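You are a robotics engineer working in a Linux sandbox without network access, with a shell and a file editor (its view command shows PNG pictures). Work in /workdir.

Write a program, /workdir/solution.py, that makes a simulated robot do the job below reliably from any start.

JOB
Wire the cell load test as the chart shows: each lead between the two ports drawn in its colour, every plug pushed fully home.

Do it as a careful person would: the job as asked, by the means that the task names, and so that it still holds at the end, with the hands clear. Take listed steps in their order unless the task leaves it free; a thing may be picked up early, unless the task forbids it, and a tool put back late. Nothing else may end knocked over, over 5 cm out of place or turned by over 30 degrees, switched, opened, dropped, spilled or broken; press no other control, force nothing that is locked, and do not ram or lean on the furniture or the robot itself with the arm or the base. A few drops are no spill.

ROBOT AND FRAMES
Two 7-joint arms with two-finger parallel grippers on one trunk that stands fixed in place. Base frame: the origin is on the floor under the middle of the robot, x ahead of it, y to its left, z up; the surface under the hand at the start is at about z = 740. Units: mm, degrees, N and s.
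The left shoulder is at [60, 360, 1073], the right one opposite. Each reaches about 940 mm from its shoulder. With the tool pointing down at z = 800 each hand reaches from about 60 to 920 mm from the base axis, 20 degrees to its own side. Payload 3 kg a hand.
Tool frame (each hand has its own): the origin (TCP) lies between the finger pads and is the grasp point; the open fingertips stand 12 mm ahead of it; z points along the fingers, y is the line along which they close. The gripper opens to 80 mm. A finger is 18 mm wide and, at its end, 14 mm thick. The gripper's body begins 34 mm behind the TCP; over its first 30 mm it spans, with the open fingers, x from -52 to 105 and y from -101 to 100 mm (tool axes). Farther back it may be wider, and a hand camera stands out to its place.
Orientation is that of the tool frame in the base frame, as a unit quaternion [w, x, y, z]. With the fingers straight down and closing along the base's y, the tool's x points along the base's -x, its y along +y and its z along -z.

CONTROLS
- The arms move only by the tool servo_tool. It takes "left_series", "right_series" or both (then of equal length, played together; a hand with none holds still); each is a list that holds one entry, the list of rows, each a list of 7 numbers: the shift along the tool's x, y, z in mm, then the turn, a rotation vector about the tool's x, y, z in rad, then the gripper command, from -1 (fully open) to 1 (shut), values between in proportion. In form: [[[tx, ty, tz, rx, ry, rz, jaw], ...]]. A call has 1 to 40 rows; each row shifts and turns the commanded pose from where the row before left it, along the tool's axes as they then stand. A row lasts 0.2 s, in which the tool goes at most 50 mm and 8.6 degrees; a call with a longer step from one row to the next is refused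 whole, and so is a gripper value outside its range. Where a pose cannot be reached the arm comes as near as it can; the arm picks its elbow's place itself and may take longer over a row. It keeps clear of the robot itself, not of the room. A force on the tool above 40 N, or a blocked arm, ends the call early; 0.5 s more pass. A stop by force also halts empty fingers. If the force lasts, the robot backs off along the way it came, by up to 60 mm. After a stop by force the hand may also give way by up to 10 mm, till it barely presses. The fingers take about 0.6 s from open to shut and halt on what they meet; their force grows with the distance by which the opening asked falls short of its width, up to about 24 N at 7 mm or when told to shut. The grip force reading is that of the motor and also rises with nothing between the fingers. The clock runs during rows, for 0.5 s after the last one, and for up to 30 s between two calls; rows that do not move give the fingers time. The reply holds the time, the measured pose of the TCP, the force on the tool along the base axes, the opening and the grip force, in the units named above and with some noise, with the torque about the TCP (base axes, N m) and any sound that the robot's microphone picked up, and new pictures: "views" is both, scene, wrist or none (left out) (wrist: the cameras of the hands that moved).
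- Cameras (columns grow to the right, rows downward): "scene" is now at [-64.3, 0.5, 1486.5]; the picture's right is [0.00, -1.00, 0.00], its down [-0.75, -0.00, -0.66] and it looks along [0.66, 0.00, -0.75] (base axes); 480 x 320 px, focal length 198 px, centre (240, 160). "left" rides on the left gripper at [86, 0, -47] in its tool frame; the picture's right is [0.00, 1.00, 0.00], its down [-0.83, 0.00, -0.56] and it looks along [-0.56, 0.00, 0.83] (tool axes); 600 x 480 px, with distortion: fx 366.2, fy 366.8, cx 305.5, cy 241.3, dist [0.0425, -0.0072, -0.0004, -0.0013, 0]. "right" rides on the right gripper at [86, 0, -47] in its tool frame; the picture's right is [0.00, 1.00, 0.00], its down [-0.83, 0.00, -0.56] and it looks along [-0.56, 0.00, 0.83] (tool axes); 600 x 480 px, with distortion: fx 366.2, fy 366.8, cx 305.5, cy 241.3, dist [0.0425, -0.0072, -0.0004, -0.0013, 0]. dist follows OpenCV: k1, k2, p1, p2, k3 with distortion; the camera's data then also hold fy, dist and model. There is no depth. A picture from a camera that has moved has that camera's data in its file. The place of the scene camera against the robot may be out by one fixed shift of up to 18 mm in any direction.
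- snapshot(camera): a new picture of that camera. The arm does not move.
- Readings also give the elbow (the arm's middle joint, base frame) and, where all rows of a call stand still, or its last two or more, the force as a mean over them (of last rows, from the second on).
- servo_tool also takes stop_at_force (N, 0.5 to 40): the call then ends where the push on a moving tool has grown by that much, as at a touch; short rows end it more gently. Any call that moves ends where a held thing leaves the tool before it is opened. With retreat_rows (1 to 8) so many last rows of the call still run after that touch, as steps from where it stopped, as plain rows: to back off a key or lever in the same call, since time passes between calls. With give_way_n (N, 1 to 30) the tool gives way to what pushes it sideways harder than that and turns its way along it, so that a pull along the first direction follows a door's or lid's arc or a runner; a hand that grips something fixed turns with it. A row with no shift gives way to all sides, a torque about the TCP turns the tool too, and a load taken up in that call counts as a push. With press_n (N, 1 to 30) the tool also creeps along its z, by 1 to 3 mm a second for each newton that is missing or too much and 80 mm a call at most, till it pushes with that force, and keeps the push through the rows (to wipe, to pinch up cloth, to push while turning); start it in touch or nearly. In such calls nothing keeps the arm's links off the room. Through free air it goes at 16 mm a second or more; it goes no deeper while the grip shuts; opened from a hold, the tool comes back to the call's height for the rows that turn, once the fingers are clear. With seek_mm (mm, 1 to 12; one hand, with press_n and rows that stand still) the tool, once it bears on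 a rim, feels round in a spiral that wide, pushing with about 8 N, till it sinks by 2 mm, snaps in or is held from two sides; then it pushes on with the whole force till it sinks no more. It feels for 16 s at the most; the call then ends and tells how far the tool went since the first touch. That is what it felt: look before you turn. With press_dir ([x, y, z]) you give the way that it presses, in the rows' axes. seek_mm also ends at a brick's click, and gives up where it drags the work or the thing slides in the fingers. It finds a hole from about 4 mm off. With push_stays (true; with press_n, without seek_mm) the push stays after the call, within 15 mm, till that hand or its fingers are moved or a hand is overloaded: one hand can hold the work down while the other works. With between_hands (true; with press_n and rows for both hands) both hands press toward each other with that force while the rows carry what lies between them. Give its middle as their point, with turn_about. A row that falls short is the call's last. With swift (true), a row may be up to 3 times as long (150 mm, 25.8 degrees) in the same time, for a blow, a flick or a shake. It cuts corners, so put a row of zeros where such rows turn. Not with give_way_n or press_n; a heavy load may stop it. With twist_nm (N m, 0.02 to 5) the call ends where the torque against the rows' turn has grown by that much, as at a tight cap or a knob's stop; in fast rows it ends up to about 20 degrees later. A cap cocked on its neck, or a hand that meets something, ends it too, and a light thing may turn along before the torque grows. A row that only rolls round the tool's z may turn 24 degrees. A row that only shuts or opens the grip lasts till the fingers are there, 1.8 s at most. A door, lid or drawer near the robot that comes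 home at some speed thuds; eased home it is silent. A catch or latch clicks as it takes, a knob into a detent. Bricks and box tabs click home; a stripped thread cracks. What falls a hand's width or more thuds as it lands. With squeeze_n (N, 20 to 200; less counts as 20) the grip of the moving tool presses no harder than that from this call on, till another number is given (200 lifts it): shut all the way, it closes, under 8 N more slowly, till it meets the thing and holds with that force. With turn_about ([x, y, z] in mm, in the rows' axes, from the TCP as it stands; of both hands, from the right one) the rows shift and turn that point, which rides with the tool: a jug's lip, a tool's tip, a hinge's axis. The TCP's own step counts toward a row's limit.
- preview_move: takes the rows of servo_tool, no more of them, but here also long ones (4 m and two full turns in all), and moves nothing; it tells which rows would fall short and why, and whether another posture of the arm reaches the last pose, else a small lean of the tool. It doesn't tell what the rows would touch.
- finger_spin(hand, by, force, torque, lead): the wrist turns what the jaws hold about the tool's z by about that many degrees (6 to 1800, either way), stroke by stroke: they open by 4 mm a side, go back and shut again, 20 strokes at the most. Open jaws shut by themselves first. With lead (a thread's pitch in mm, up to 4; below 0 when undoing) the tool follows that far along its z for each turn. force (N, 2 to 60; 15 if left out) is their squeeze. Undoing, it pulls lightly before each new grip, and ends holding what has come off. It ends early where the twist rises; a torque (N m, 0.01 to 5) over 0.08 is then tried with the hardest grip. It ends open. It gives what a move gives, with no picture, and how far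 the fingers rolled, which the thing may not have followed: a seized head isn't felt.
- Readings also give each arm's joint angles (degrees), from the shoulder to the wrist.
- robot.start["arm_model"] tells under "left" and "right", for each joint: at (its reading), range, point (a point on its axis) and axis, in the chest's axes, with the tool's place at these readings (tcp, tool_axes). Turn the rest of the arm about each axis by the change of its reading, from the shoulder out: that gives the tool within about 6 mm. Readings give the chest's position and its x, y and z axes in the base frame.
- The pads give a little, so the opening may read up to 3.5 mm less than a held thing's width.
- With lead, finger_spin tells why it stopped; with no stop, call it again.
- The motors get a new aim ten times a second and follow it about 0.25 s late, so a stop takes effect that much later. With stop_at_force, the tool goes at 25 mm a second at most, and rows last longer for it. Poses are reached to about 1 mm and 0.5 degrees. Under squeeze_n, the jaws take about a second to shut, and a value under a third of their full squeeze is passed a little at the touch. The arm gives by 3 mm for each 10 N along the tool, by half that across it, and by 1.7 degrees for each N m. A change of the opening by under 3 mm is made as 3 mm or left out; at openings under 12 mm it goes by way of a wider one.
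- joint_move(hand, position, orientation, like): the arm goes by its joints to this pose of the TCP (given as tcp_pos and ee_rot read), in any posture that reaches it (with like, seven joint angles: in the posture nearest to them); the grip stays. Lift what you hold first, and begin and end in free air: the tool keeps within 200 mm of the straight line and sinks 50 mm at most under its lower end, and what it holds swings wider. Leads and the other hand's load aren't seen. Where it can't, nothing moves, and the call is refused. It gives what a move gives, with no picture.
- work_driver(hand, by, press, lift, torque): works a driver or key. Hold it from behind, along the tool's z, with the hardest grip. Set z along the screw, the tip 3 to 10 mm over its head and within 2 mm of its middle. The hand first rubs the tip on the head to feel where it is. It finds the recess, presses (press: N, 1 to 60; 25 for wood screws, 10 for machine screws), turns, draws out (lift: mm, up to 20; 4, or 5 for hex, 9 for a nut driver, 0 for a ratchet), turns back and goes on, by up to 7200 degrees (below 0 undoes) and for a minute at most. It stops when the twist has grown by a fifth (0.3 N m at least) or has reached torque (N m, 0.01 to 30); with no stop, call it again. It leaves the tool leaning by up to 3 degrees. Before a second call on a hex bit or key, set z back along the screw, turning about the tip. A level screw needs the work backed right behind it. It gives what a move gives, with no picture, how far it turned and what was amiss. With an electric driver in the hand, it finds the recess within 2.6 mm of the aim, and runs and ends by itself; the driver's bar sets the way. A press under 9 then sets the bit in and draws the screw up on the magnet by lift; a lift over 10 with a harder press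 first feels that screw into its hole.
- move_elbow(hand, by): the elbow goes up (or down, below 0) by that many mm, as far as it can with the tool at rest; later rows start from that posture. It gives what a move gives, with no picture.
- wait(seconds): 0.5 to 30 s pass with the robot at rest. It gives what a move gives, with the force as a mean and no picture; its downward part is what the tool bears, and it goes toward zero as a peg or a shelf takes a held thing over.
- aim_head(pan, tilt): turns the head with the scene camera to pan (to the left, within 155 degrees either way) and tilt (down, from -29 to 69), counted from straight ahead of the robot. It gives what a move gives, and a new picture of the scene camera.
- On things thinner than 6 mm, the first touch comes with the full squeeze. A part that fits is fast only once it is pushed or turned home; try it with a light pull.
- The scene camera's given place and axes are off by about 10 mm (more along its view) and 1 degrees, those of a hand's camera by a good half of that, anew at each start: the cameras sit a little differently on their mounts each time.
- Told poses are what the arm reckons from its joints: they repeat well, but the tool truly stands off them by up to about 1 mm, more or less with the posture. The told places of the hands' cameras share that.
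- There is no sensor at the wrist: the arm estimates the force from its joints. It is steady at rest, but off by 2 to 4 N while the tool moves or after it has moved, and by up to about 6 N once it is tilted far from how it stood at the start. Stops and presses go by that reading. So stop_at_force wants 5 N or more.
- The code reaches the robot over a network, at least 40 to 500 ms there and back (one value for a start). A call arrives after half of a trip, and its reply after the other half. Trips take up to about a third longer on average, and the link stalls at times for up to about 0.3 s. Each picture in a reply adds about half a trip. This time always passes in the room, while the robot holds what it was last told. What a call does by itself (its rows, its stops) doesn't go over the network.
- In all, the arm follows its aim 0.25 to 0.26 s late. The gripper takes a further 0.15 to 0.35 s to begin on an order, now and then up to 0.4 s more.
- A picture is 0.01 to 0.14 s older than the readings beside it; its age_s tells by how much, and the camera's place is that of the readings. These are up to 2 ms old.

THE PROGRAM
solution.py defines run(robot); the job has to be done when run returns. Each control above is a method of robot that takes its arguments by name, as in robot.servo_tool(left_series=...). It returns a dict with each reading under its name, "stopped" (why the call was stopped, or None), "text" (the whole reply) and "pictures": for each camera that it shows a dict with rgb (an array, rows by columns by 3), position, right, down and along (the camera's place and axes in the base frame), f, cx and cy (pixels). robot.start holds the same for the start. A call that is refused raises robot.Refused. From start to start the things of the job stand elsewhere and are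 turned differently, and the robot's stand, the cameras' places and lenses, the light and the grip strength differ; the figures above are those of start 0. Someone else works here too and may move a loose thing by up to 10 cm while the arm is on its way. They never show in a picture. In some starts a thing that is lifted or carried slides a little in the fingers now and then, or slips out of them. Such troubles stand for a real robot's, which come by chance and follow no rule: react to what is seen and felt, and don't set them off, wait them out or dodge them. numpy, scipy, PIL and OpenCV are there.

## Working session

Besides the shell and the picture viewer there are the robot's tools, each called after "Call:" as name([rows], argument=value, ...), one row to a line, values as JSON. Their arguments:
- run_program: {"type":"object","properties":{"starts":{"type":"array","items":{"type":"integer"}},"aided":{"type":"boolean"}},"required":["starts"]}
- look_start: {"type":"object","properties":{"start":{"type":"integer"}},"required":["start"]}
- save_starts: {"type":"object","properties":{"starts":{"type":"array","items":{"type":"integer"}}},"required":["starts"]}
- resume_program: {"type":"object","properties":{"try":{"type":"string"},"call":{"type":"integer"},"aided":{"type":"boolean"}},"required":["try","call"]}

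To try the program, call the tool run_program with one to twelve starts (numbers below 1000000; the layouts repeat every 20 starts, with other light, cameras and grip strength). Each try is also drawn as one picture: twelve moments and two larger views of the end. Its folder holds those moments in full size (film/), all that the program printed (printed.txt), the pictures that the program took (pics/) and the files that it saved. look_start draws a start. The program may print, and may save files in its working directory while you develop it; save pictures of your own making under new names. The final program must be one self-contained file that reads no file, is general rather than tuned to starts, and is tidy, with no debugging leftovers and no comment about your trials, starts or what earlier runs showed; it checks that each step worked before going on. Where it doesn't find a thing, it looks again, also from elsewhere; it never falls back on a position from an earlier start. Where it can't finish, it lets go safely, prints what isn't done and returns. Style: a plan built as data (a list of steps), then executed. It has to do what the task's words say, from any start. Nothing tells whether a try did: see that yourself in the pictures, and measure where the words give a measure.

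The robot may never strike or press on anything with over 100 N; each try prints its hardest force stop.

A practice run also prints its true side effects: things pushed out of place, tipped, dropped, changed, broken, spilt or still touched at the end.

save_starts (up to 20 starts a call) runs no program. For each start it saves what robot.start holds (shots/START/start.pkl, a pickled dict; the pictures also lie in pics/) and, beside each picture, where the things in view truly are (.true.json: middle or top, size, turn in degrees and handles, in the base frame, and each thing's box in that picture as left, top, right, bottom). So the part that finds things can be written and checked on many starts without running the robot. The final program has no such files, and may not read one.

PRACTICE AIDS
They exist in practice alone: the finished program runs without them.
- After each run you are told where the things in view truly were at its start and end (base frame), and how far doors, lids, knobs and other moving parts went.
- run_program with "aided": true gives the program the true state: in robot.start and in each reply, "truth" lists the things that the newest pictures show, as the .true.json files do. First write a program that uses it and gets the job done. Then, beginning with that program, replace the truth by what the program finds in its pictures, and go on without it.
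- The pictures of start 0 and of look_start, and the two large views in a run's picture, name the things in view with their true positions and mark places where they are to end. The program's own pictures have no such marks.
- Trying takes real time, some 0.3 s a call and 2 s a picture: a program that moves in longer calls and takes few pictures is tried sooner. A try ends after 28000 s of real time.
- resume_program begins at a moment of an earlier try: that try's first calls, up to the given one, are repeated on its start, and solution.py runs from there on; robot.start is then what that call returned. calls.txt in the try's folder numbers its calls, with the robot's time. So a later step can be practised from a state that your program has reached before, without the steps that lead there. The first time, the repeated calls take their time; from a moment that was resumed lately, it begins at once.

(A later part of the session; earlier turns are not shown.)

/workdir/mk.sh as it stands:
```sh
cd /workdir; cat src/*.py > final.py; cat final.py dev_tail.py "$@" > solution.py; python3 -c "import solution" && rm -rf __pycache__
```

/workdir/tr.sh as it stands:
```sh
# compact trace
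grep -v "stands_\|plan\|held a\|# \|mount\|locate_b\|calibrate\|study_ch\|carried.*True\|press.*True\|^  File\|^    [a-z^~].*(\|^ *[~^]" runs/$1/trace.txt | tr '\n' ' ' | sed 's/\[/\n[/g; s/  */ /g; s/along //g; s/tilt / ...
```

```bash
cd /workdir && cat src/e_rig.py dev_tail.py
```

```text
# ---------------------------------------------------------------- moving the robot

class Rig:
    """The robot, driven by poses in the base frame."""

    def __init__(self, robot):
        self.robot = robot
        self.reply = robot.start
        self.jaw = {hand: -1.0 for hand in HANDS}
        self.mount = {hand: np.zeros(6) for hand in HANDS}
        self.heard = ""

    def call(self, control, **arguments):
        self.reply = getattr(self.robot, control)(**arguments)
        self.heard += str(self.reply.get("heard") or "")
        return self.reply

    def pose(self, hand):
        w, x, y, z = self.reply[f"{hand}_ee_rot"]
        return np.array(self.reply[f"{hand}_tcp_pos"], float), Rotation.from_quat([x, y, z, w]).as_matrix()

    def opening(self, hand):
        return self.reply[f"{hand}_grip_width"]

    def force(self, hand):
        return np.array(self.reply[f"{hand}_contact_force"], float)

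    def miss(self, hand, position):
        return float(np.linalg.norm(self.pose(hand)[0] - position))

    def turn_miss(self, hand, axes):
        return float(np.degrees(Rotation.from_matrix(self.pose(hand)[1].T @ axes).magnitude()))

    def yaw(self, hand):
        return float(bearing(-self.pose(hand)[1][:, 0]))

    def set_opening(self, hand, width):
        """The opening that the next rows ask for; 0 is a full squeeze."""
        self.jaw[hand] = float(np.clip(1.0 - width / 40.0, -1.0, 1.0))

    def still(self, hand, count):
        return [[0.0] * 6 + [self.jaw[hand]]] * count

    def rows(self, hand, poses, step):
        position, axes = self.pose(hand)
        rows = []
        for goal, goal_axes in poses:
            turn = Rotation.from_matrix(axes.T @ goal_axes).as_rotvec()
            count = int(np.ceil(max(1.0, np.linalg.norm(goal - position) / step,
                                    np.degrees(np.linalg.norm(turn)) / min(8.0, 2.0 + step / 4))))
            for _ in range(count):
                shift = axes.T @ (goal - position) / count
                rows.append([*map(float, shift), *map(float, turn / count), self.jaw[hand]])
                axes = axes @ Rotation.from_rotvec(turn / count).as_matrix()
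            position = goal
        return rows

    def play(self, series, **options):
        """Plays rows for one or both hands; False if the robot stopped on the way."""
        length = max(len(rows) for rows in series.values())
        padded = {hand: rows + self.still(hand, length - len(rows)) for hand, rows in series.items()}
        for first in range(0, length, 40):
            part = {f"{hand}_series": [rows[first:first + 40]] for hand, rows in padded.items()}
            if self.call("servo_tool", **part, **options)["stopped"]:
                return False
        return True

    def move(self, hand, *poses, step=45.0, rest=0, **options):
        return self.play({hand: self.rows(hand, poses, step) + self.still(hand, rest)}, **options)

    def move_both(self, paths, rest=0):
        series = {hand: self.rows(hand, path, 45.0) for hand, path in paths.items()}
        return self.play({hand: rows + self.still(hand, rest) for hand, rows in series.items()})

    def grip(self, hand, width):
        self.set_opening(hand, width)
        self.play({hand: self.still(hand, 4)})
        return self.opening(hand)

    def look(self, hand):
        reply = self.robot.snapshot(camera=hand)
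        view = View(reply["pictures"][hand], self.mount[hand])
        position, axes = self.pose(hand)
        half = self.opening(hand) / 2
        for side in (-1.0, 1.0):
            corners = [(x, side * (half + y), z) for z, thick in ((14.0, 17.0), (-34.0, 32.0))
                       for x in (-13.0, 13.0) for y in (-1.5, thick)]
            view.hide(position + np.array(corners) @ axes.T)
        return view


def camera_pose(target, distance, yaw, tilt):
    """The tool pose that puts a point in the middle of the hand's picture at this distance."""
    axes = attitude(yaw, tilt)
    camera = np.array([86.0, 0.0, -47.0])
    along = np.array([-0.56, 0.0, 0.83])
    return target - axes @ (camera + distance * along), axes

# ======== development harness
import pickle, os, time, traceback, builtins
np.set_printoptions(precision=1,suppress=True,linewidth=200)
TRACE=[]
def note(*a): TRACE.append(' '.join(str(x) for x in a))
class Spy:
    """records every reply"""
    def __init__(s,robot): s._r=robot; s.log=[]; s.start=robot.start; s.Refused=robot.Refused; s.tag=''; s.truth=robot.start.get('truth'); s.n=0
    def __getattr__(s,n):
        f=getattr(s._r,n)
        def g(**k):
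            r=f(**k); s.n+=1; e={a:b for a,b in r.items() if a!='text'}; e['tag']=s.tag; e['ctl']=n; e['n']=s.n
            if 'pictures' in e: e['pictures']={h:{**p,'rgb':cv2.imencode('.png',p['rgb'])[1]} for h,p in e['pictures'].items()}
            s.log.append(e)
            if r.get('truth'): s.truth=r['truth']
            if r.get('stopped') or r.get('heard'): note('     #',s.n,s.tag,(r.get('stopped') or '').split('): ')[-1][:40],'|',r.get('heard'))
            return r
        return g
    def save(s):
        pickle.dump(s.log,open('log.pkl','wb')); open('trace.txt','w').write('\n'.join(TRACE)+'\n')
SPY=[None]
def true_plugs():
    return [(t['name'].split()[0],np.array(t['centre'])-8.5*heading(t['yaw']+90),wrap(t['yaw']+90),t.get('tilt')) for t in (SPY[0].truth or []) if 'test plug' in t['name']]
def P(job,p): return f'{p.colour}({job.bench.out(p.centre):.0f},{job.bench.left(p.centre):.0f},{p.yaw:.0f})'
def wrapm(cls,name,before=None,after=None):
    f=getattr(cls,name)
    def g(self,*a,**k):
        old=SPY[0].tag; SPY[0].tag=name
        if before: before(self,*a,**k)
        try: r=f(self,*a,**k)
        except Trouble as t:
            if name=='do':
                note('   TROUBLE',t)
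                if sum('TROUBLE' in x for x in TRACE)>12: raise RuntimeError('too many troubles')
            raise
        finally: SPY[0].tag=old
        if after: after(self,r,*a,**k)
        return r
    setattr(cls,name,g)
def b_do(job,step):
    note(f'[{SPY[0].n} t={job.rig.reply["time_s"]:.0f}]',step.action,*[P(job,a) if isinstance(a,Plug) else a for a in step.arguments[:2]])
def a_survey(job,tb):
    px=lambda p:(float(job.bench.left(p)),float(job.bench.out(p)))
    SPY[0].log.append(dict(tag='table',n=SPY[0].n,mount=dict(job.rig.mount),bench=(job.bench.middle,job.bench.yaw),rows={h:(b.middle,b.yaw) for h,b in job.rows.items()},plugged=set(job.plugged),plugs=[(p.colour,p.centre,p.yaw,p.score) for p in tb.plugs()],setbacks=[(p.colour,p.centre,p.yaw) for p in job.setbacks]))
    if tb.missing(): note('   MISSING',tb.missing())
def a_next(job,steps): note('   plan',sorted(job.planner.covers),' '.join(f'{x.action[:2]}-{x.arguments[0].colour[:3] if isinstance(x.arguments[0],Plug) else x.arguments[0]}{x.arguments[1] if len(x.arguments)>1 else ""}' for x in steps))
def inhand(job,hand,colour,label):
    if not SPY[0].start.get('truth'): return
    old=SPY[0].tag; SPY[0].tag='inhand'; job.rig.look(hand); SPY[0].tag=old
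    pos,ax=job.rig.pose(hand); T=[t for t in true_plugs() if t[0]==colour]
    if T:
        t=min(T,key=lambda t:length(t[1]-pos)); y=job.rig.yaw(hand); d=t[1]-pos
        note('   ',label,'a,s,z',np.array([d@heading(y),d@heading(y+90),d[2]]),'yaw',round(wrap(t[2]-y),1),'tilt',t[3],'w',job.rig.opening(hand))
def a_pick(job,g,plug,first,suits):
    note('    grasp',g.hand[0],'along',g.along,'tilt',g.tilt,f'roll{g.roll:.0f}' if g.roll else '','clutter',round(float(g.clutter.sum()),1),'FIRST' if g is first else '',f'w{job.rig.opening(g.hand)}',f'back{job.rig.miss(g.hand,g.jaws.centre):.0f}' if job.rig.miss(g.hand,g.jaws.centre)>5 else '')
def a_carry(job,r,grasp,goal,partner):
    note('    carried',P(job,goal),r); inhand(job,grasp.hand,grasp.jaws.colour,'held')
def a_press(job,r,hand,force,**k): note('    press',force,r,'out',round(float(job.rows[hand].out(job.rig.pose(hand)[0])),1))
def a_stands(sc,r,plug): note('    stands_out',plug.colour,r,[round(float((plug.centre-t[1])@heading(plug.yaw)),1) for t in true_plugs() if length(t[1]-plug.centre)<15])
def a_cal(job,r,hand): note('    mount',job.rig.mount[hand],job.rows[hand])
wrapm(Job,'do',b_do); wrapm(Job,'survey',None,a_survey); wrapm(Job,'next_steps',None,a_next); wrapm(Job,'pick_up',None,a_pick); wrapm(Job,'carry',None,a_carry)
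wrapm(Job,'press',None,a_press); wrapm(Scene,'stands_out',None,a_stands); wrapm(Job,'calibrate',None,a_cal)
for n_ in ('inspect','reach_down','let_go','lay_down','pick_up','plug_in'): wrapm(Job,n_)
def print(*a):
    if not str(a[0]).startswith("Trying"): builtins.print(*a)
real_run=run
def run(robot):
    SPY[0]=Spy(robot); t0=time.time()
    try: real_run(SPY[0])
    except Exception: note(traceback.format_exc()); print('CRASH',traceback.format_exc()[-150:])
    note('real',round(time.time()-t0)); SPY[0].save()
```

```bash
cd /workdir && sh tr.sh 018_start11 260
```

```text
[0 t=729] restore 
[0 t=729] snag after 
[ 674.5 -110.7 910.4] 
[ 1.6 2.3 -2. ] 
[2 t=738] wire 
[6 t=745] unlink 5 9 
[33 t=856] plug_in green(114,78,106) 7 r -2 0 c0 FIRST w10.8 back37 TROUBLE the green lead was held back 
[51 t=907] plug_in black(238,218,14) 5 r -2 0 c0 w10.8 press 24 False out 21.1 
[72 t=995] plug_in black(203,-19,-98) 9 r -2 0 c0 w11.1 
[89 t=1072] shift red(137,33,-18) 4 r -72 0 c0.2 w2.7 back9 
[105 t=1124] plug_in red(217,96,-47) 4 r 3 0 c0.3 w10.8 back59 
[123 t=1197] tow green(16,-194,0) 
[138 t=1276] plug_in green(227,114,135) 7 r -10 0 c0.1 w11.3 press 24 False out 27.7 
[156 t=1358] plug_in green(272,-180,-124) 8 r -2 0 c0 w10.8 
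[173 t=1420] plug_in red(249,86,99) 6 r -2 0 c0 w10.8 
[190 t=1488] plug_in blue(100,-252,-8) 3 r -2 0 c0 w10.8 
[207 t=1558] plug_in blue(112,-239,-74) 1 r -2 12 c0 w11.1 back63 real 553 
```

View /workdir/runs/018_start11/film.png

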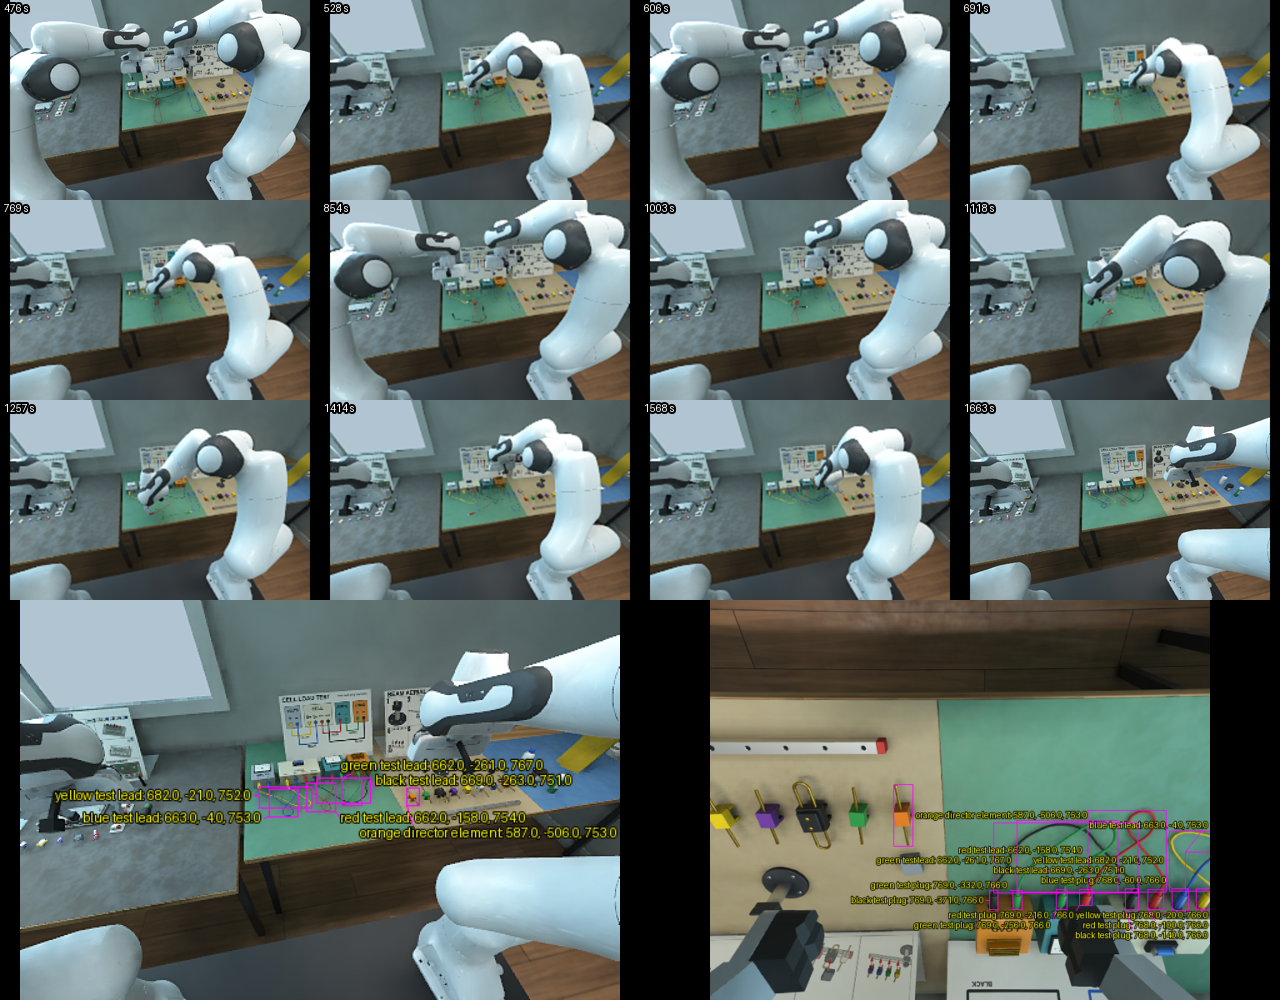

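```bash
cd /workdir && sh mk.sh && cp -r src src_v3
```

```text
(no output)
```

Call:
run_program(starts=[25,26,27,28,29,31,32,35,37,38])

```text
start 25: the program ran to its end; ended at 1310 s after 428 calls; force stops 0; side effects: none; picture: runs/019_start25/film.png
truly, at the start (base frame, mm): yellow test lead middle [425.0, -103.0, 743.0]; yellow test plug middle [546.0, -78.0, 746.0], turned -66.0 degrees; blue test lead middle [450.0, -259.0, 743.0]; blue test plug middle [572.0, -246.0, 746.0], turned -96.0 degrees; blue test plug middle [567.0, -298.0, 746.0], turned -96.0 degrees; red test lead middle [496.0, -45.0, 743.0]; red test plug middle [615.0, -7.0, 746.0], turned -83.0 degrees; red test plug middle [617.0, -60.0, 746.0], turned -84.0 degrees; green test lead middle [468.0, 147.0, 743.0]; green test plug middle [586.0, 180.0, 746.0], turned -87.0 degrees; green test plug middle [589.0, 128.0, 746.0], turned -87.0 degrees; black test lead middle [488.0, -210.0, 743.0]; black test plug middle [581.0, -130.0, 746.0], turned -61.0 degrees; black test plug middle [606.0, -176.0, 746.0], turned -61.0 degrees; dipole lid middle [592.0, -405.0, 746.0], turned -82.0 degrees; orange director element middle [487.0, -406.0, 753.0], turned -87.0 degrees
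truly, at the end (base frame, mm): yellow test lead middle [627.0, 148.0, 758.0]; yellow test plug middle [668.0, 80.0, 766.0], turned 90.0 degrees; blue test lead middle [570.0, 67.0, 754.0]; blue test plug middle [668.0, 40.0, 766.0], turned -90.0 degrees; blue test plug middle [668.0, 156.0, 766.0], turned -89.0 degrees; red test lead middle [551.0, -58.0, 752.0]; red test plug middle [668.0, 0.0, 766.0], turned -90.0 degrees; red test plug middle [669.0, -116.0, 766.0], turned -90.0 degrees; green test lead middle [552.0, -179.0, 762.0]; green test plug middle [668.0, -232.0, 766.0], turned -90.0 degrees; green test plug middle [668.0, -156.0, 766.0], turned 90.0 degrees; black test lead middle [574.0, -160.0, 766.0]; black test plug middle [668.0, -40.0, 766.0], turned -90.0 degrees; black test plug middle [669.0, -272.0, 766.0], turned -90.0 degrees; orange director element middle [487.0, -406.0, 753.0], turned -87.0 degrees; green director element middle [487.0, -467.0, 753.0], turned -94.0 degrees
All ten plugs are home as the chart shows.

start 26: the program ran to its end; ended at 1455 s after 462 calls; force stops 0; side effects: none; picture: runs/019_start26/film.png
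truly, at the start (base frame, mm): yellow test lead middle [460.0, -127.0, 743.0]; yellow test plug middle [582.0, -137.0, 746.0], turned -105.0 degrees; yellow test plug middle [569.0, -187.0, 746.0], turned -105.0 degrees; blue test lead middle [466.0, -406.0, 743.0]; blue test plug middle [577.0, -353.0, 746.0], turned -77.0 degrees; blue test plug middle [589.0, -404.0, 746.0], turned -77.0 degrees; red test lead middle [496.0, -94.0, 743.0]; red test plug middle [600.0, -30.0, 746.0], turned -72.0 degrees; red test plug middle [619.0, -79.0, 746.0], turned -71.0 degrees; green test lead middle [477.0, 35.0, 743.0]; green test plug middle [593.0, 76.0, 746.0], turned -82.0 degrees; green test plug middle [600.0, 25.0, 746.0], turned -82.0 degrees; black test lead middle [418.0, -202.0, 743.0]; black test plug middle [537.0, -235.0, 746.0], turned -118.0 degrees; black test plug middle [512.0, -281.0, 746.0], turned -118.0 degrees; orange director element middle [487.0, -506.0, 753.0], turned -87.0 degrees
truly, at the end (base frame, mm): yellow test lead middle [566.0, -2.0, 754.0]; yellow test plug middle [668.0, 96.0, 766.0], turned -90.0 degrees; yellow test plug middle [668.0, -20.0, 766.0], turned -90.0 degrees; blue test lead middle [565.0, -33.0, 765.0]; blue test plug middle [668.0, 56.0, 766.0], turned 90.0 degrees; blue test plug middle [669.0, -60.0, 766.0], turned -90.0 degrees; red test lead middle [575.0, -128.0, 756.0]; red test plug middle [668.0, -100.0, 766.0], turned 90.0 degrees; red test plug middle [668.0, -216.0, 766.0], turned 90.0 degrees; green test lead middle [550.0, -295.0, 751.0]; green test plug middle [668.0, -256.0, 766.0], turned -90.0 degrees; green test plug middle [669.0, -332.0, 766.0], turned -90.0 degrees; black test lead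 middle [591.0, -250.0, 761.0]; black test plug middle [669.0, -372.0, 766.0], turned 90.0 degrees; black test plug middle [668.0, -140.0, 766.0], turned -90.0 degrees; orange director element middle [487.0, -506.0, 753.0], turned -87.0 degrees
All ten plugs are home as the chart shows.

start 27: the program ran to its end; ended at 1035 s after 346 calls; force stops 0; side effects: none; picture: runs/019_start27/film.png
truly, at the start (base frame, mm): yellow test lead middle [491.0, -58.0, 743.0]; yellow test plug middle [614.0, -47.0, 746.0], turned -97.0 degrees; yellow test plug middle [608.0, -99.0, 746.0], turned -97.0 degrees; blue test lead middle [454.0, -313.0, 743.0]; blue test plug middle [574.0, -283.0, 746.0], turned -88.0 degrees; blue test plug middle [575.0, -335.0, 746.0], turned -88.0 degrees; red test lead middle [481.0, 27.0, 743.0]; red test plug middle [595.0, 73.0, 746.0], turned -80.0 degrees; red test plug middle [604.0, 22.0, 746.0], turned -80.0 degrees; green test lead middle [459.0, 199.0, 743.0]; green test plug middle [580.0, 217.0, 746.0], turned -93.0 degrees; green test plug middle [577.0, 166.0, 746.0], turned -93.0 degrees; black test lead middle [396.0, -113.0, 743.0]; black test plug middle [518.0, -97.0, 746.0], turned -95.0 degrees; black test plug middle [514.0, -149.0, 746.0], turned -95.0 degrees; dipole lid middle [592.0, -405.0, 746.0], turned -82.0 degrees
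truly, at the end (base frame, mm): yellow test lead middle [551.0, 140.0, 752.0]; yellow test plug middle [668.0, 196.0, 766.0], turned -90.0 degrees; yellow test plug middle [668.0, 80.0, 766.0], turned -90.0 degrees; blue test lead middle [562.0, 92.0, 753.0]; blue test plug middle [668.0, 40.0, 766.0], turned -90.0 degrees; blue test plug middle [668.0, 156.0, 766.0], turned -90.0 degrees; red test lead middle [551.0, -56.0, 752.0]; red test plug middle [668.0, 0.0, 766.0], turned -90.0 degrees; red test plug middle [668.0, -116.0, 766.0], turned -90.0 degrees; green test lead middle [551.0, -202.0, 764.0]; green test plug middle [668.0, -156.0, 766.0], turned 90.0 degrees; green test plug middle [668.0, -232.0, 766.0], turned -90.0 degrees; black test lead middle [566.0, -156.0, 752.0]; black test plug middle [668.0, -40.0, 766.0], turned -90.0 degrees; black test plug middle [668.0, -272.0, 766.0], turned -90.0 degrees; orange director element middle [487.0, -406.0, 753.0], turned -87.0 degrees
All ten plugs are home as the chart shows.

start 28: the program ran to its end; ended at 1022 s after 371 calls; force stops 0; side effects: none; picture: runs/019_start28/film.png
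truly, at the start (base frame, mm): yellow test lead middle [604.0, -16.0, 745.0]; yellow test plug middle [716.0, 33.0, 746.0], turned -78.0 degrees; yellow test plug middle [726.0, -18.0, 746.0], turned -78.0 degrees; blue test lead middle [551.0, -290.0, 743.0]; blue test plug middle [647.0, -214.0, 746.0], turned -64.0 degrees; blue test plug middle [670.0, -260.0, 746.0], turned -64.0 degrees; red test lead middle [519.0, 90.0, 743.0]; red test plug middle [630.0, 144.0, 746.0], turned -76.0 degrees; red test plug middle [641.0, 93.0, 746.0], turned -76.0 degrees; green test lead middle [538.0, 194.0, 743.0]; green test plug middle [654.0, 236.0, 746.0], turned -82.0 degrees; green test plug middle [661.0, 185.0, 746.0], turned -82.0 degrees; black test lead middle [454.0, 29.0, 742.0]; black test plug middle [576.0, 46.0, 746.0], turned -93.0 degrees; black test plug middle [572.0, -6.0, 746.0], turned -98.0 degrees; orange director element middle [587.0, -356.0, 753.0], turned -87.0 degrees
truly, at the end (base frame, mm): yellow test lead middle [655.0, 173.0, 755.0]; yellow test plug middle [768.0, 130.0, 766.0], turned -90.0 degrees; blue test lead middle [682.0, 165.0, 765.0]; blue test plug middle [768.0, 90.0, 766.0], turned -90.0 degrees; red test lead middle [653.0, -15.0, 752.0]; red test plug middle [768.0, 50.0, 766.0], turned -90.0 degrees; red test plug middle [768.0, -66.0, 766.0], turned -90.0 degrees; green test lead middle [650.0, -135.0, 750.0]; green test plug middle [768.0, -106.0, 766.0], turned -90.0 degrees; green test plug middle [767.0, -182.0, 766.0], turned -90.0 degrees; black test lead middle [665.0, -106.0, 754.0]; black test plug middle [768.0, 10.0, 766.0], turned -90.0 degrees; black test plug middle [768.0, -222.0, 766.0], turned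 -90.0 degrees; aerial boom middle [485.0, -566.0, 747.0], turned -90.0 degrees; green director element middle [587.0, -417.0, 753.0], turned -94.0 degrees; black dipole element middle [587.0, -479.0, 757.0], turned -88.0 degrees
All ten plugs are home as the chart shows.

start 29: the program ran to its end; ended at 953 s after 330 calls; force stops 0; side effects: none; picture: runs/019_start29/film.png
truly, at the start (base frame, mm): yellow test lead middle [511.0, 55.0, 743.0]; yellow test plug middle [632.0, 70.0, 746.0], turned -92.0 degrees; yellow test plug middle [631.0, 18.0, 746.0], turned -93.0 degrees; blue test lead middle [402.0, -146.0, 743.0]; blue test plug middle [525.0, -133.0, 746.0], turned -96.0 degrees; blue test plug middle [519.0, -185.0, 746.0], turned -96.0 degrees; red test lead middle [430.0, 206.0, 744.0]; red test plug middle [553.0, 196.0, 746.0], turned -104.0 degrees; red test plug middle [538.0, 147.0, 746.0], turned -109.0 degrees; green test lead middle [448.0, 264.0, 743.0]; green test plug middle [566.0, 297.0, 746.0], turned -86.0 degrees; green test plug middle [569.0, 245.0, 746.0], turned -93.0 degrees; black test lead middle [435.0, -15.0, 743.0]; black test plug middle [558.0, -5.0, 746.0], turned -94.0 degrees; black test plug middle [550.0, -50.0, 746.0], turned -96.0 degrees; orange director element middle [487.0, -306.0, 753.0], turned -87.0 degrees
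truly, at the end (base frame, mm): yellow test lead middle [558.0, 224.0, 767.0]; yellow test plug middle [668.0, 180.0, 766.0], turned -90.0 degrees; blue test lead middle [552.0, 193.0, 752.0]; blue test plug middle [668.0, 140.0, 766.0], turned -90.0 degrees; red test lead middle [551.0, 42.0, 753.0]; red test plug middle [668.0, 100.0, 766.0], turned -90.0 degrees; red test plug middle [668.0, -16.0, 766.0], turned -90.0 degrees; green test lead middle [579.0, -61.0, 758.0]; green test plug middle [668.0, -132.0, 766.0], turned -90.0 degrees; green test plug middle [668.0, -56.0, 766.0], turned -90.0 degrees; black test lead middle [566.0, -55.0, 752.0]; black test plug middle [668.0, 60.0, 766.0], turned -90.0 degrees; black test plug middle [668.0, -172.0, 766.0], turned -90.0 degrees; black dipole element middle [487.0, -429.0, 757.0], turned -88.0 degrees; purple director element middle [487.0, -490.0, 753.0], turned -92.0 degrees; green director element middle [487.0, -367.0, 753.0], turned -94.0 degrees
All ten plugs are home as the chart shows.

start 31: the program ran to its end; ended at 2255 s after 661 calls; force stops 0; side effects: none; picture: runs/019_start31/film.png
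truly, at the start (base frame, mm): yellow test lead middle [532.0, -145.0, 743.0]; yellow test plug middle [651.0, -122.0, 746.0], turned -97.0 degrees; yellow test plug middle [654.0, -173.0, 746.0], turned -89.0 degrees; blue test lead middle [562.0, -401.0, 743.0]; blue test plug middle [684.0, -390.0, 746.0], turned -97.0 degrees; blue test plug middle [678.0, -441.0, 746.0], turned -97.0 degrees; red test lead middle [524.0, -39.0, 744.0]; red test plug middle [646.0, -32.0, 746.0], turned -98.0 degrees; red test plug middle [639.0, -83.0, 746.0], turned -99.0 degrees; green test lead middle [593.0, -37.0, 743.0]; green test plug middle [716.0, -30.0, 746.0], turned -100.0 degrees; green test plug middle [707.0, -82.0, 746.0], turned -100.0 degrees; black test lead middle [502.0, -167.0, 743.0]; black test plug middle [615.0, -219.0, 746.0], turned -130.0 degrees; black test plug middle [581.0, -259.0, 746.0], turned -121.0 degrees; orange director element middle [587.0, -506.0, 753.0], turned -87.0 degrees
truly, at the end (base frame, mm): yellow test lead middle [673.0, 32.0, 752.0]; yellow test plug middle [768.0, -20.0, 766.0], turned -90.0 degrees; yellow test plug middle [768.0, 96.0, 766.0], turned 82.0 degrees; blue test lead middle [667.0, 3.0, 767.0]; blue test plug middle [768.0, -60.0, 766.0], turned -90.0 degrees; blue test plug middle [768.0, 56.0, 766.0], turned 90.0 degrees; red test lead middle [651.0, -158.0, 753.0]; red test plug middle [768.0, -100.0, 766.0], turned -90.0 degrees; red test plug middle [769.0, -216.0, 766.0], turned -90.0 degrees; green test lead middle [706.0, -349.0, 760.0]; green test plug middle [768.0, -256.0, 766.0], turned -90.0 degrees; green test plug middle [768.0, -332.0, 766.0], turned -90.0 degrees; black test lead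 middle [682.0, -247.0, 761.0]; black test plug middle [769.0, -372.0, 766.0], turned 90.0 degrees; orange director element middle [587.0, -506.0, 753.0], turned -87.0 degrees; green director element middle [587.0, -567.0, 753.0], turned -94.0 degrees
All ten plugs are home as the chart shows.

start 32: the program ran to its end; ended at 1328 s after 436 calls; force stops 0; side effects: none; picture: runs/019_start32/film.png
truly, at the start (base frame, mm): yellow test lead middle [482.0, -126.0, 743.0]; yellow test plug middle [605.0, -112.0, 746.0], turned -96.0 degrees; yellow test plug middle [600.0, -164.0, 746.0], turned -96.0 degrees; blue test lead middle [469.0, -304.0, 743.0]; blue test plug middle [586.0, -341.0, 746.0], turned -120.0 degrees; blue test plug middle [560.0, -386.0, 746.0], turned -120.0 degrees; red test lead middle [547.0, -45.0, 743.0]; red test plug middle [669.0, -28.0, 746.0], turned -94.0 degrees; red test plug middle [665.0, -80.0, 746.0], turned -94.0 degrees; green test lead middle [444.0, -4.0, 743.0]; green test plug middle [567.0, 8.0, 746.0], turned -97.0 degrees; green test plug middle [561.0, -44.0, 746.0], turned -97.0 degrees; black test lead middle [495.0, -221.0, 743.0]; black test plug middle [618.0, -213.0, 746.0], turned -99.0 degrees; black test plug middle [611.0, -265.0, 746.0], turned -99.0 degrees; orange director element middle [537.0, -506.0, 753.0], turned -87.0 degrees
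truly, at the end (base frame, mm): yellow test lead middle [623.0, -13.0, 762.0]; yellow test plug middle [718.0, 96.0, 766.0], turned -89.0 degrees; yellow test plug middle [718.0, -20.0, 766.0], turned -90.0 degrees; blue test lead middle [602.0, -8.0, 750.0]; blue test plug middle [718.0, 56.0, 766.0], turned -90.0 degrees; blue test plug middle [719.0, -60.0, 766.0], turned -90.0 degrees; red test lead middle [665.0, -168.0, 760.0]; red test plug middle [718.0, -216.0, 766.0], turned -88.0 degrees; red test plug middle [718.0, -100.0, 766.0], turned 90.0 degrees; green test lead middle [604.0, -277.0, 757.0]; green test plug middle [719.0, -332.0, 766.0], turned 90.0 degrees; green test plug middle [719.0, -256.0, 766.0], turned 106.0 degrees; black test lead middle [653.0, -258.0, 765.0]; black test plug middle [719.0, -372.0, 766.0], turned 90.0 degrees; black test plug middle [719.0, -140.0, 766.0], turned 90.0 degrees; orange director element middle [537.0, -506.0, 753.0], turned -87.0 degrees
All ten plugs are home as the chart shows.

start 35: the program ran to its end; ended at 783 s after 286 calls; force stops 0; side effects: none; picture: runs/019_start35/film.png
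truly, at the start (base frame, mm): yellow test lead middle [538.0, 1.0, 743.0]; yellow test plug middle [659.0, 25.0, 746.0], turned -91.0 degrees; yellow test plug middle [658.0, -27.0, 746.0], turned -91.0 degrees; blue test lead middle [511.0, -242.0, 743.0]; blue test plug middle [628.0, -206.0, 746.0], turned -85.0 degrees; blue test plug middle [633.0, -258.0, 746.0], turned -85.0 degrees; red test lead middle [453.0, 38.0, 744.0]; red test plug middle [584.0, 53.0, 746.0], turned -95.0 degrees; red test plug middle [561.0, 0.0, 746.0], turned -89.0 degrees; green test lead middle [502.0, 265.0, 743.0]; green test plug middle [625.0, 279.0, 746.0], turned -96.0 degrees; green test plug middle [619.0, 227.0, 746.0], turned -96.0 degrees; black test lead middle [533.0, -114.0, 743.0]; black test plug middle [655.0, -93.0, 746.0], turned -92.0 degrees; black test plug middle [653.0, -145.0, 746.0], turned -92.0 degrees; orange director element middle [537.0, -356.0, 753.0], turned -87.0 degrees
truly, at the end (base frame, mm): yellow test lead middle [601.0, 189.0, 751.0]; yellow test plug middle [718.0, 130.0, 766.0], turned -90.0 degrees; blue test lead middle [625.0, 171.0, 753.0]; blue test plug middle [718.0, 90.0, 766.0], turned -90.0 degrees; red test lead middle [601.0, -9.0, 753.0]; red test plug middle [718.0, 50.0, 766.0], turned -90.0 degrees; red test plug middle [719.0, -66.0, 766.0], turned -90.0 degrees; green test lead middle [599.0, -146.0, 753.0]; green test plug middle [718.0, -106.0, 766.0], turned -91.0 degrees; green test plug middle [719.0, -182.0, 766.0], turned -90.0 degrees; black test lead middle [616.0, -106.0, 752.0]; black test plug middle [718.0, 10.0, 766.0], turned -90.0 degrees; black test plug middle [719.0, -222.0, 766.0], turned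 -90.0 degrees; green director element middle [537.0, -417.0, 753.0], turned -94.0 degrees; black dipole element middle [537.0, -478.0, 757.0], turned -88.0 degrees; orange director element middle [537.0, -356.0, 753.0], turned -87.0 degrees
All ten plugs are home as the chart shows.

start 37: the program ran to its end; ended at 871 s after 287 calls; force stops 0; side effects: none; picture: runs/019_start37/film.png
truly, at the start (base frame, mm): yellow test lead middle [566.0, -125.0, 743.0]; yellow test plug middle [673.0, -64.0, 746.0], turned -73.0 degrees; yellow test plug middle [688.0, -114.0, 746.0], turned -73.0 degrees; blue test lead middle [601.0, -400.0, 743.0]; blue test plug middle [691.0, -320.0, 746.0], turned -55.0 degrees; blue test plug middle [721.0, -363.0, 746.0], turned -55.0 degrees; red test lead middle [584.0, -6.0, 743.0]; red test plug middle [698.0, 38.0, 746.0], turned -81.0 degrees; red test plug middle [707.0, -13.0, 746.0], turned -81.0 degrees; green test lead middle [472.0, 8.0, 743.0]; green test plug middle [585.0, 56.0, 746.0], turned -79.0 degrees; green test plug middle [596.0, 5.0, 746.0], turned -79.0 degrees; black test lead middle [570.0, -237.0, 743.0]; black test plug middle [691.0, -214.0, 746.0], turned -91.0 degrees; black test plug middle [689.0, -266.0, 746.0], turned -91.0 degrees; orange director element middle [587.0, -456.0, 753.0], turned -87.0 degrees
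truly, at the end (base frame, mm): yellow test lead middle [656.0, 75.0, 766.0]; yellow test plug middle [768.0, 146.0, 766.0], turned 64.0 degrees; yellow test plug middle [768.0, 30.0, 766.0], turned -90.0 degrees; blue test lead middle [657.0, 40.0, 762.0]; blue test plug middle [768.0, 106.0, 766.0], turned 90.0 degrees; blue test plug middle [768.0, -10.0, 766.0], turned -90.0 degrees; red test lead middle [651.0, -109.0, 753.0]; red test plug middle [768.0, -50.0, 766.0], turned -90.0 degrees; red test plug middle [769.0, -166.0, 766.0], turned -90.0 degrees; green test lead middle [650.0, -248.0, 753.0]; green test plug middle [769.0, -206.0, 766.0], turned -91.0 degrees; green test plug middle [769.0, -282.0, 766.0], turned -90.0 degrees; black test lead middle [665.0, -206.0, 752.0]; black test plug middle [768.0, -90.0, 766.0], turned -90.0 degrees; black test plug middle [769.0, -322.0, 766.0], turned -90.0 degrees; orange director element middle [587.0, -456.0, 753.0], turned -87.0 degrees
All ten plugs are home as the chart shows.

start 38: the program ran to its end; ended at 1847 s after 626 calls; force stops 0; side effects: none; picture: runs/019_start38/film.png
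truly, at the start (base frame, mm): yellow test lead middle [426.0, -63.0, 744.0]; yellow test plug middle [544.0, -74.0, 746.0], turned -108.0 degrees; yellow test plug middle [538.0, -120.0, 746.0], turned -107.0 degrees; blue test lead middle [431.0, -337.0, 743.0]; blue test plug middle [541.0, -283.0, 746.0], turned -76.0 degrees; blue test plug middle [554.0, -333.0, 746.0], turned -76.0 degrees; red test lead middle [473.0, -6.0, 744.0]; red test plug middle [589.0, 36.0, 746.0], turned -81.0 degrees; red test plug middle [596.0, -16.0, 746.0], turned -85.0 degrees; green test lead middle [418.0, 152.0, 743.0]; green test plug middle [539.0, 132.0, 746.0], turned -112.0 degrees; black test lead middle [430.0, -228.0, 743.0]; black test plug middle [535.0, -164.0, 746.0], turned -71.0 degrees; black test plug middle [552.0, -213.0, 746.0], turned -71.0 degrees; orange director element middle [487.0, -456.0, 753.0], turned -87.0 degrees; dipole lid middle [592.0, -455.0, 746.0], turned -82.0 degrees
truly, at the end (base frame, mm): yellow test lead middle [621.0, 33.0, 764.0]; yellow test plug middle [668.0, 146.0, 766.0], turned -90.0 degrees; yellow test plug middle [668.0, 30.0, 766.0], turned -90.0 degrees; blue test lead middle [589.0, 2.0, 771.0]; blue test plug middle [668.0, 106.0, 766.0], turned -89.0 degrees; blue test plug middle [668.0, -10.0, 766.0], turned -89.0 degrees; red test lead middle [643.0, -65.0, 764.0]; red test plug middle [668.0, -166.0, 766.0], turned -90.0 degrees; red test plug middle [666.0, -50.0, 766.0], turned -73.0 degrees; green test lead middle [592.0, -288.0, 763.0]; green test plug middle [669.0, -282.0, 766.0], turned -91.0 degrees; green test plug middle [668.0, -206.0, 766.0], turned -155.0 degrees; black test lead middle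 [613.0, -208.0, 757.0]; black test plug middle [669.0, -322.0, 766.0], turned 116.0 degrees; black test plug middle [668.0, -90.0, 766.0], turned 90.0 degrees; orange director element middle [487.0, -456.0, 753.0], turned -87.0 degrees
Not done: CELL OUT+.
```

```bash
cd /workdir; for r in 38 31 28; do echo; echo == $r; sh tr.sh 019_start$r 200; done; grep stands_ runs/019_start28/trace.txt; grep stands_ runs/019_start38/trace.txt | tail -12
```

```text
== 38

[43 t=53] wire 
[47 t=57] shift green(163,174,-22) 8 l -2 0 c0 w11 
[61 t=94] shift blue(143,-198,14) 3 r -2 0 c0.1 w11 
[75 t=137] shift green(154,226,-24) 7 l -2 0 c0 w11 
[89 t=171] shift red(87,71,4) 6 r -2 0 c0.1 w11 
[103 t=218] shift red(94,120,19) 4 l -2 0 c0 w11 
[117 t=261] plug_in blue(130,-247,4) 3 r -2 0 c0 w11 press 24 False out 19.9 
[137 t=332] plug_in blue(235,-47,156) 1 r -2 0 c0.1 w11 press 24 False out 24.9 
[157 t=403] plug_in yellow(135,16,-28) 0 l -2 0 c0 w11 
[173 t=461] plug_in yellow(149,-44,-60) 2 r 3 0 c0 w11 back5 
[190 t=511] plug_in black(146,-87,12) 5 r -2 0 c0 w11 
[206 t=560] plug_in black(115,-136,-46) 9 r -2 0 c0 w11 press 24 False out 20.5 
[226 t=623] unlink 5 9 
[249 t=715] plug_in red(82,94,-94) 4 TROUBLE something is in the way of the fingers 
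[260 t=739] plug_in red(82,93,-94) 4 TROUBLE something is in the way of the fingers 
[271 t=764] plug_in black(250,78,65) 5 r -2 0 c0 w11 
[287 t=823] plug_in black(228,-192,-131) 9 r -2 0 c0 w11 press 24 False out 17.3 
[307 t=885] unlink 3 1 
[331 t=981] plug_in red(159,25,-84) 6 r -2 0 c0 w11.6 press 24 False out 19 
[351 t=1040] plug_in red(132,79,-166) 4 l -2 0 c0 w11 back19 press 24 False out 18.4 press 30 False out 13.8 
[372 t=1101] push_home 4 press 30 False out 17.2 
[387 t=1133] push_home 4 press 30 False out 23 
[399 t=1161] push_home 4 press 30 False out 14.3 
[414 t=1193] push_home 4 press 30 False out 17 
[429 t=1224] plug_in green(143,268,-5) 7 r -2 0 c0 w11 press 24 False out 20.4 press 30 False out 10.1 
[449 t=1304] push_home 7 
[467 t=1339] plug_in blue(233,-223,-130) 3 TROUBLE the hand does not get there 
[475 t=1356] plug_in blue(233,-223,-130) 3 l -2 0 c0.7 w11.3 TROUBLE the blue lead was held back 
[492 t=1390] shift blue(233,-224,-131) 3 l -32 0 c0.8 w2.3 
[506 t=1431] plug_in blue(270,67,120) 3 r -10 0 c0.1 w11 
[522 t=1488] plug_in green(269,98,143) 8 r -2 0 c0 w11 
[538 t=1553] plug_in blue(249,-182,-125) 1 l -2 0 c0 w11 
[554 t=1617] unlink 7 8 
[577 t=1706] plug_in green(215,102,21) 7 r -2 0 c0 w11 press 24 False out 19.8 
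[597 t=1772] plug_in green(236,-215,-129) 8 r -2 0 c0 w11 real 1163 

== 31

[43 t=68] wire 
[47 t=73] shift green(68,109,-10) 7 r -2 0 c0 w10.9 
[61 t=124] plug_in yellow(133,17,-7) 0 l -2 0 c0 w10.9 
[77 t=181] shift yellow(126,-42,-42) 2 r 11 0 c0 w10.9 
[91 t=235] plug_in yellow(112,155,20) 2 r -2 0 c0 w11.2 press 24 False out 27.7 
[111 t=294] tow green(76,48,-25) r -2 0 c0 w11.2 
[126 t=375] tow black(202,-87,-98) r 3 0 c0 w11.6 
[146 t=457] plug_in green(245,-198,-94) 8 r -2 0 c0 w11.7 back25 press 24 False out 17.6 press 30 False out 17.3 
[168 t=534] plug_in green(33,-195,-3) 8 r -2 0 c0 w11.2 back14 press 24 False out 19.2 
[193 t=604] shift green(188,62,-164) 7 l -2 0 c0.3 w11.1 back65 
[216 t=673] shift green(214,-57,-140) 7 l -2 0 c0 w11.1 back64 
[239 t=732] shift green(215,-61,-148) 7 l -2 0 c0 w11.2 TROUBLE the green lead was held back 
[262 t=788] shift green(210,-66,-156) 7 l -10 0 c0.5 FIRST w11.2 TROUBLE the green lead was held back 
[285 t=847] tow green(15,-194,0) 
[300 t=924] tow green(278,-124,-136) l -2 0 c0 w10.9 
[315 t=1006] plug_in green(256,186,-30) 7 r -2 0 c0 w11.2 press 24 False out 27.1 press 24 False out 22.1 
[339 t=1096] plug_in green(208,-38,135) 8 r -2 0 c0 w11.1 back11 press 24 False out 19.8 
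[360 t=1169] plug_in black(211,173,165) 5 r -2 0 c0 w11.2 press 24 False out 21.3 
[380 t=1243] shift black(167,-90,-149) 9 r -62 0 c0 w2.4 
[394 t=1286] plug_in black(193,-182,-122) 9 r -2 0 c0 w11.2 
[410 t=1344] unlink 5 9 
[433 t=1442] plug_in black(207,119,82) 5 r -2 0 c0 w10.9 
[449 t=1502] plug_in black(208,-185,-126) 9 r -2 0 c0 w11.2 press 24 False out 28.6 
[469 t=1572] unlink 2 0 
[493 t=1671] plug_in yellow(201,-101,-125) 2 r -2 0 c0 w11.6 
[509 t=1743] plug_in yellow(228,149,75) 0 l -2 0 c0 w10.9 press 24 False out 21.5 
[529 t=1808] plug_in red(100,53,37) 6 TROUBLE something is in the way of the fingers 
[540 t=1835] plug_in red(99,56,41) 6 r -10 0 c1 w10.9 press 24 False out 24.8 
[557 t=1898] plug_in red(93,86,36) 4 r -2 0 c0.1 w11.1 back12 
[574 t=1948] plug_in blue(98,-250,-6) 3 TROUBLE the fingers did not close on the blue lead alone 
[586 t=1976] plug_in blue(80,-262,-24) 3 r -2 0 c0.9 w10.9 TROUBLE the blue lead was held back 
[601 t=2019] tow blue(100,-304,-27) r -2 0 c1 w10.9 
[616 t=2094] plug_in blue(236,-211,-109) 3 r -2 0 c0 w10.9 
[632 t=2164] plug_in blue(233,116,153) 1 r -2 12 c0.2 w11.1 real 1451 

== 28

[45 t=55] wire 
[49 t=60] shift green(123,172,8) 8 l -2 0 c0 w10.8 
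[63 t=112] shift green(122,217,42) 7 l -2 0 c0 w10.8 
[77 t=150] plug_in green(141,171,18) 7 r -2 6 c0 w11.1 press 24 False out 18.4 
[97 t=223] shift green(247,-106,-143) 8 l -2 0 c0 w10.8 
[111 t=263] plug_in green(105,-148,-19) 8 r -2 0 c0 w10.8 
[127 t=311] shift red(151,131,14) 4 l -2 0 c0 w10.8 
[141 t=347] plug_in yellow(68,21,4) 0 l -2 0 c0 w10.8 
[157 t=404] plug_in yellow(46,-12,-66) 2 TROUBLE something is in the way of the fingers 
[168 t=428] plug_in yellow(45,-13,-65) 2 l -2 0 roll7 c0.7 w10.8 
[184 t=478] shift blue(137,-230,26) 3 r -2 0 c0 w10.8 
[198 t=519] plug_in black(208,34,-3) 5 l -2 0 c0 w10.8 
[214 t=572] plug_in black(192,-54,-87) 9 r -2 0 c0 w10.8 press 24 False out 20.9 
[234 t=638] shift red(175,91,19) 6 l -42 0 c0 w1.8 
[248 t=672] plug_in red(144,8,-15) 6 r -2 0 c0.1 w10.8 
[264 t=722] plug_in red(187,107,-4) 4 l -2 0 c0.1 w11.1 back18 
[281 t=774] shift blue(112,-274,1) 1 r -2 0 c0 w10.8 
[295 t=828] plug_in blue(173,46,100) 3 l -2 0 c0 w11.7 
[311 t=877] plug_in blue(261,-64,171) 1 l -2 0 c0 w10.8 press 24 False out 20.2 press 30 False out 10.5 
[343 t=972] push_home 1 real 619 
    stands_out yellow 0.25 []
    stands_out blue 4.0 []
    stands_out yellow 0.0 []
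    stands_out blue -0.25 []
    stands_out red -0.25 []
    stands_out black None []
    stands_out red 0.0 []
    stands_out green 0.5 []
    stands_out green 1.25 []
    stands_out black 0.25 []
    stands_out yellow 0.0 []
    stands_out blue -0.25 []
    stands_out yellow 0.25 []
    stands_out blue 0.0 []
    stands_out red 0.0 []
    stands_out black None []
    stands_out red 0.0 []
    stands_out green 0.25 []
    stands_out green 1.5 []
    stands_out black -0.75 []
    stands_out yellow 0.5 []
    stands_out blue 0.0 []
    stands_out yellow 0.25 []
    stands_out blue -0.25 []
    stands_out red 2.5 []
    stands_out black None []
    stands_out red 0.75 []
    stands_out green 0.0 []
    stands_out green 0.5 []
    stands_out black 1.0 []
```

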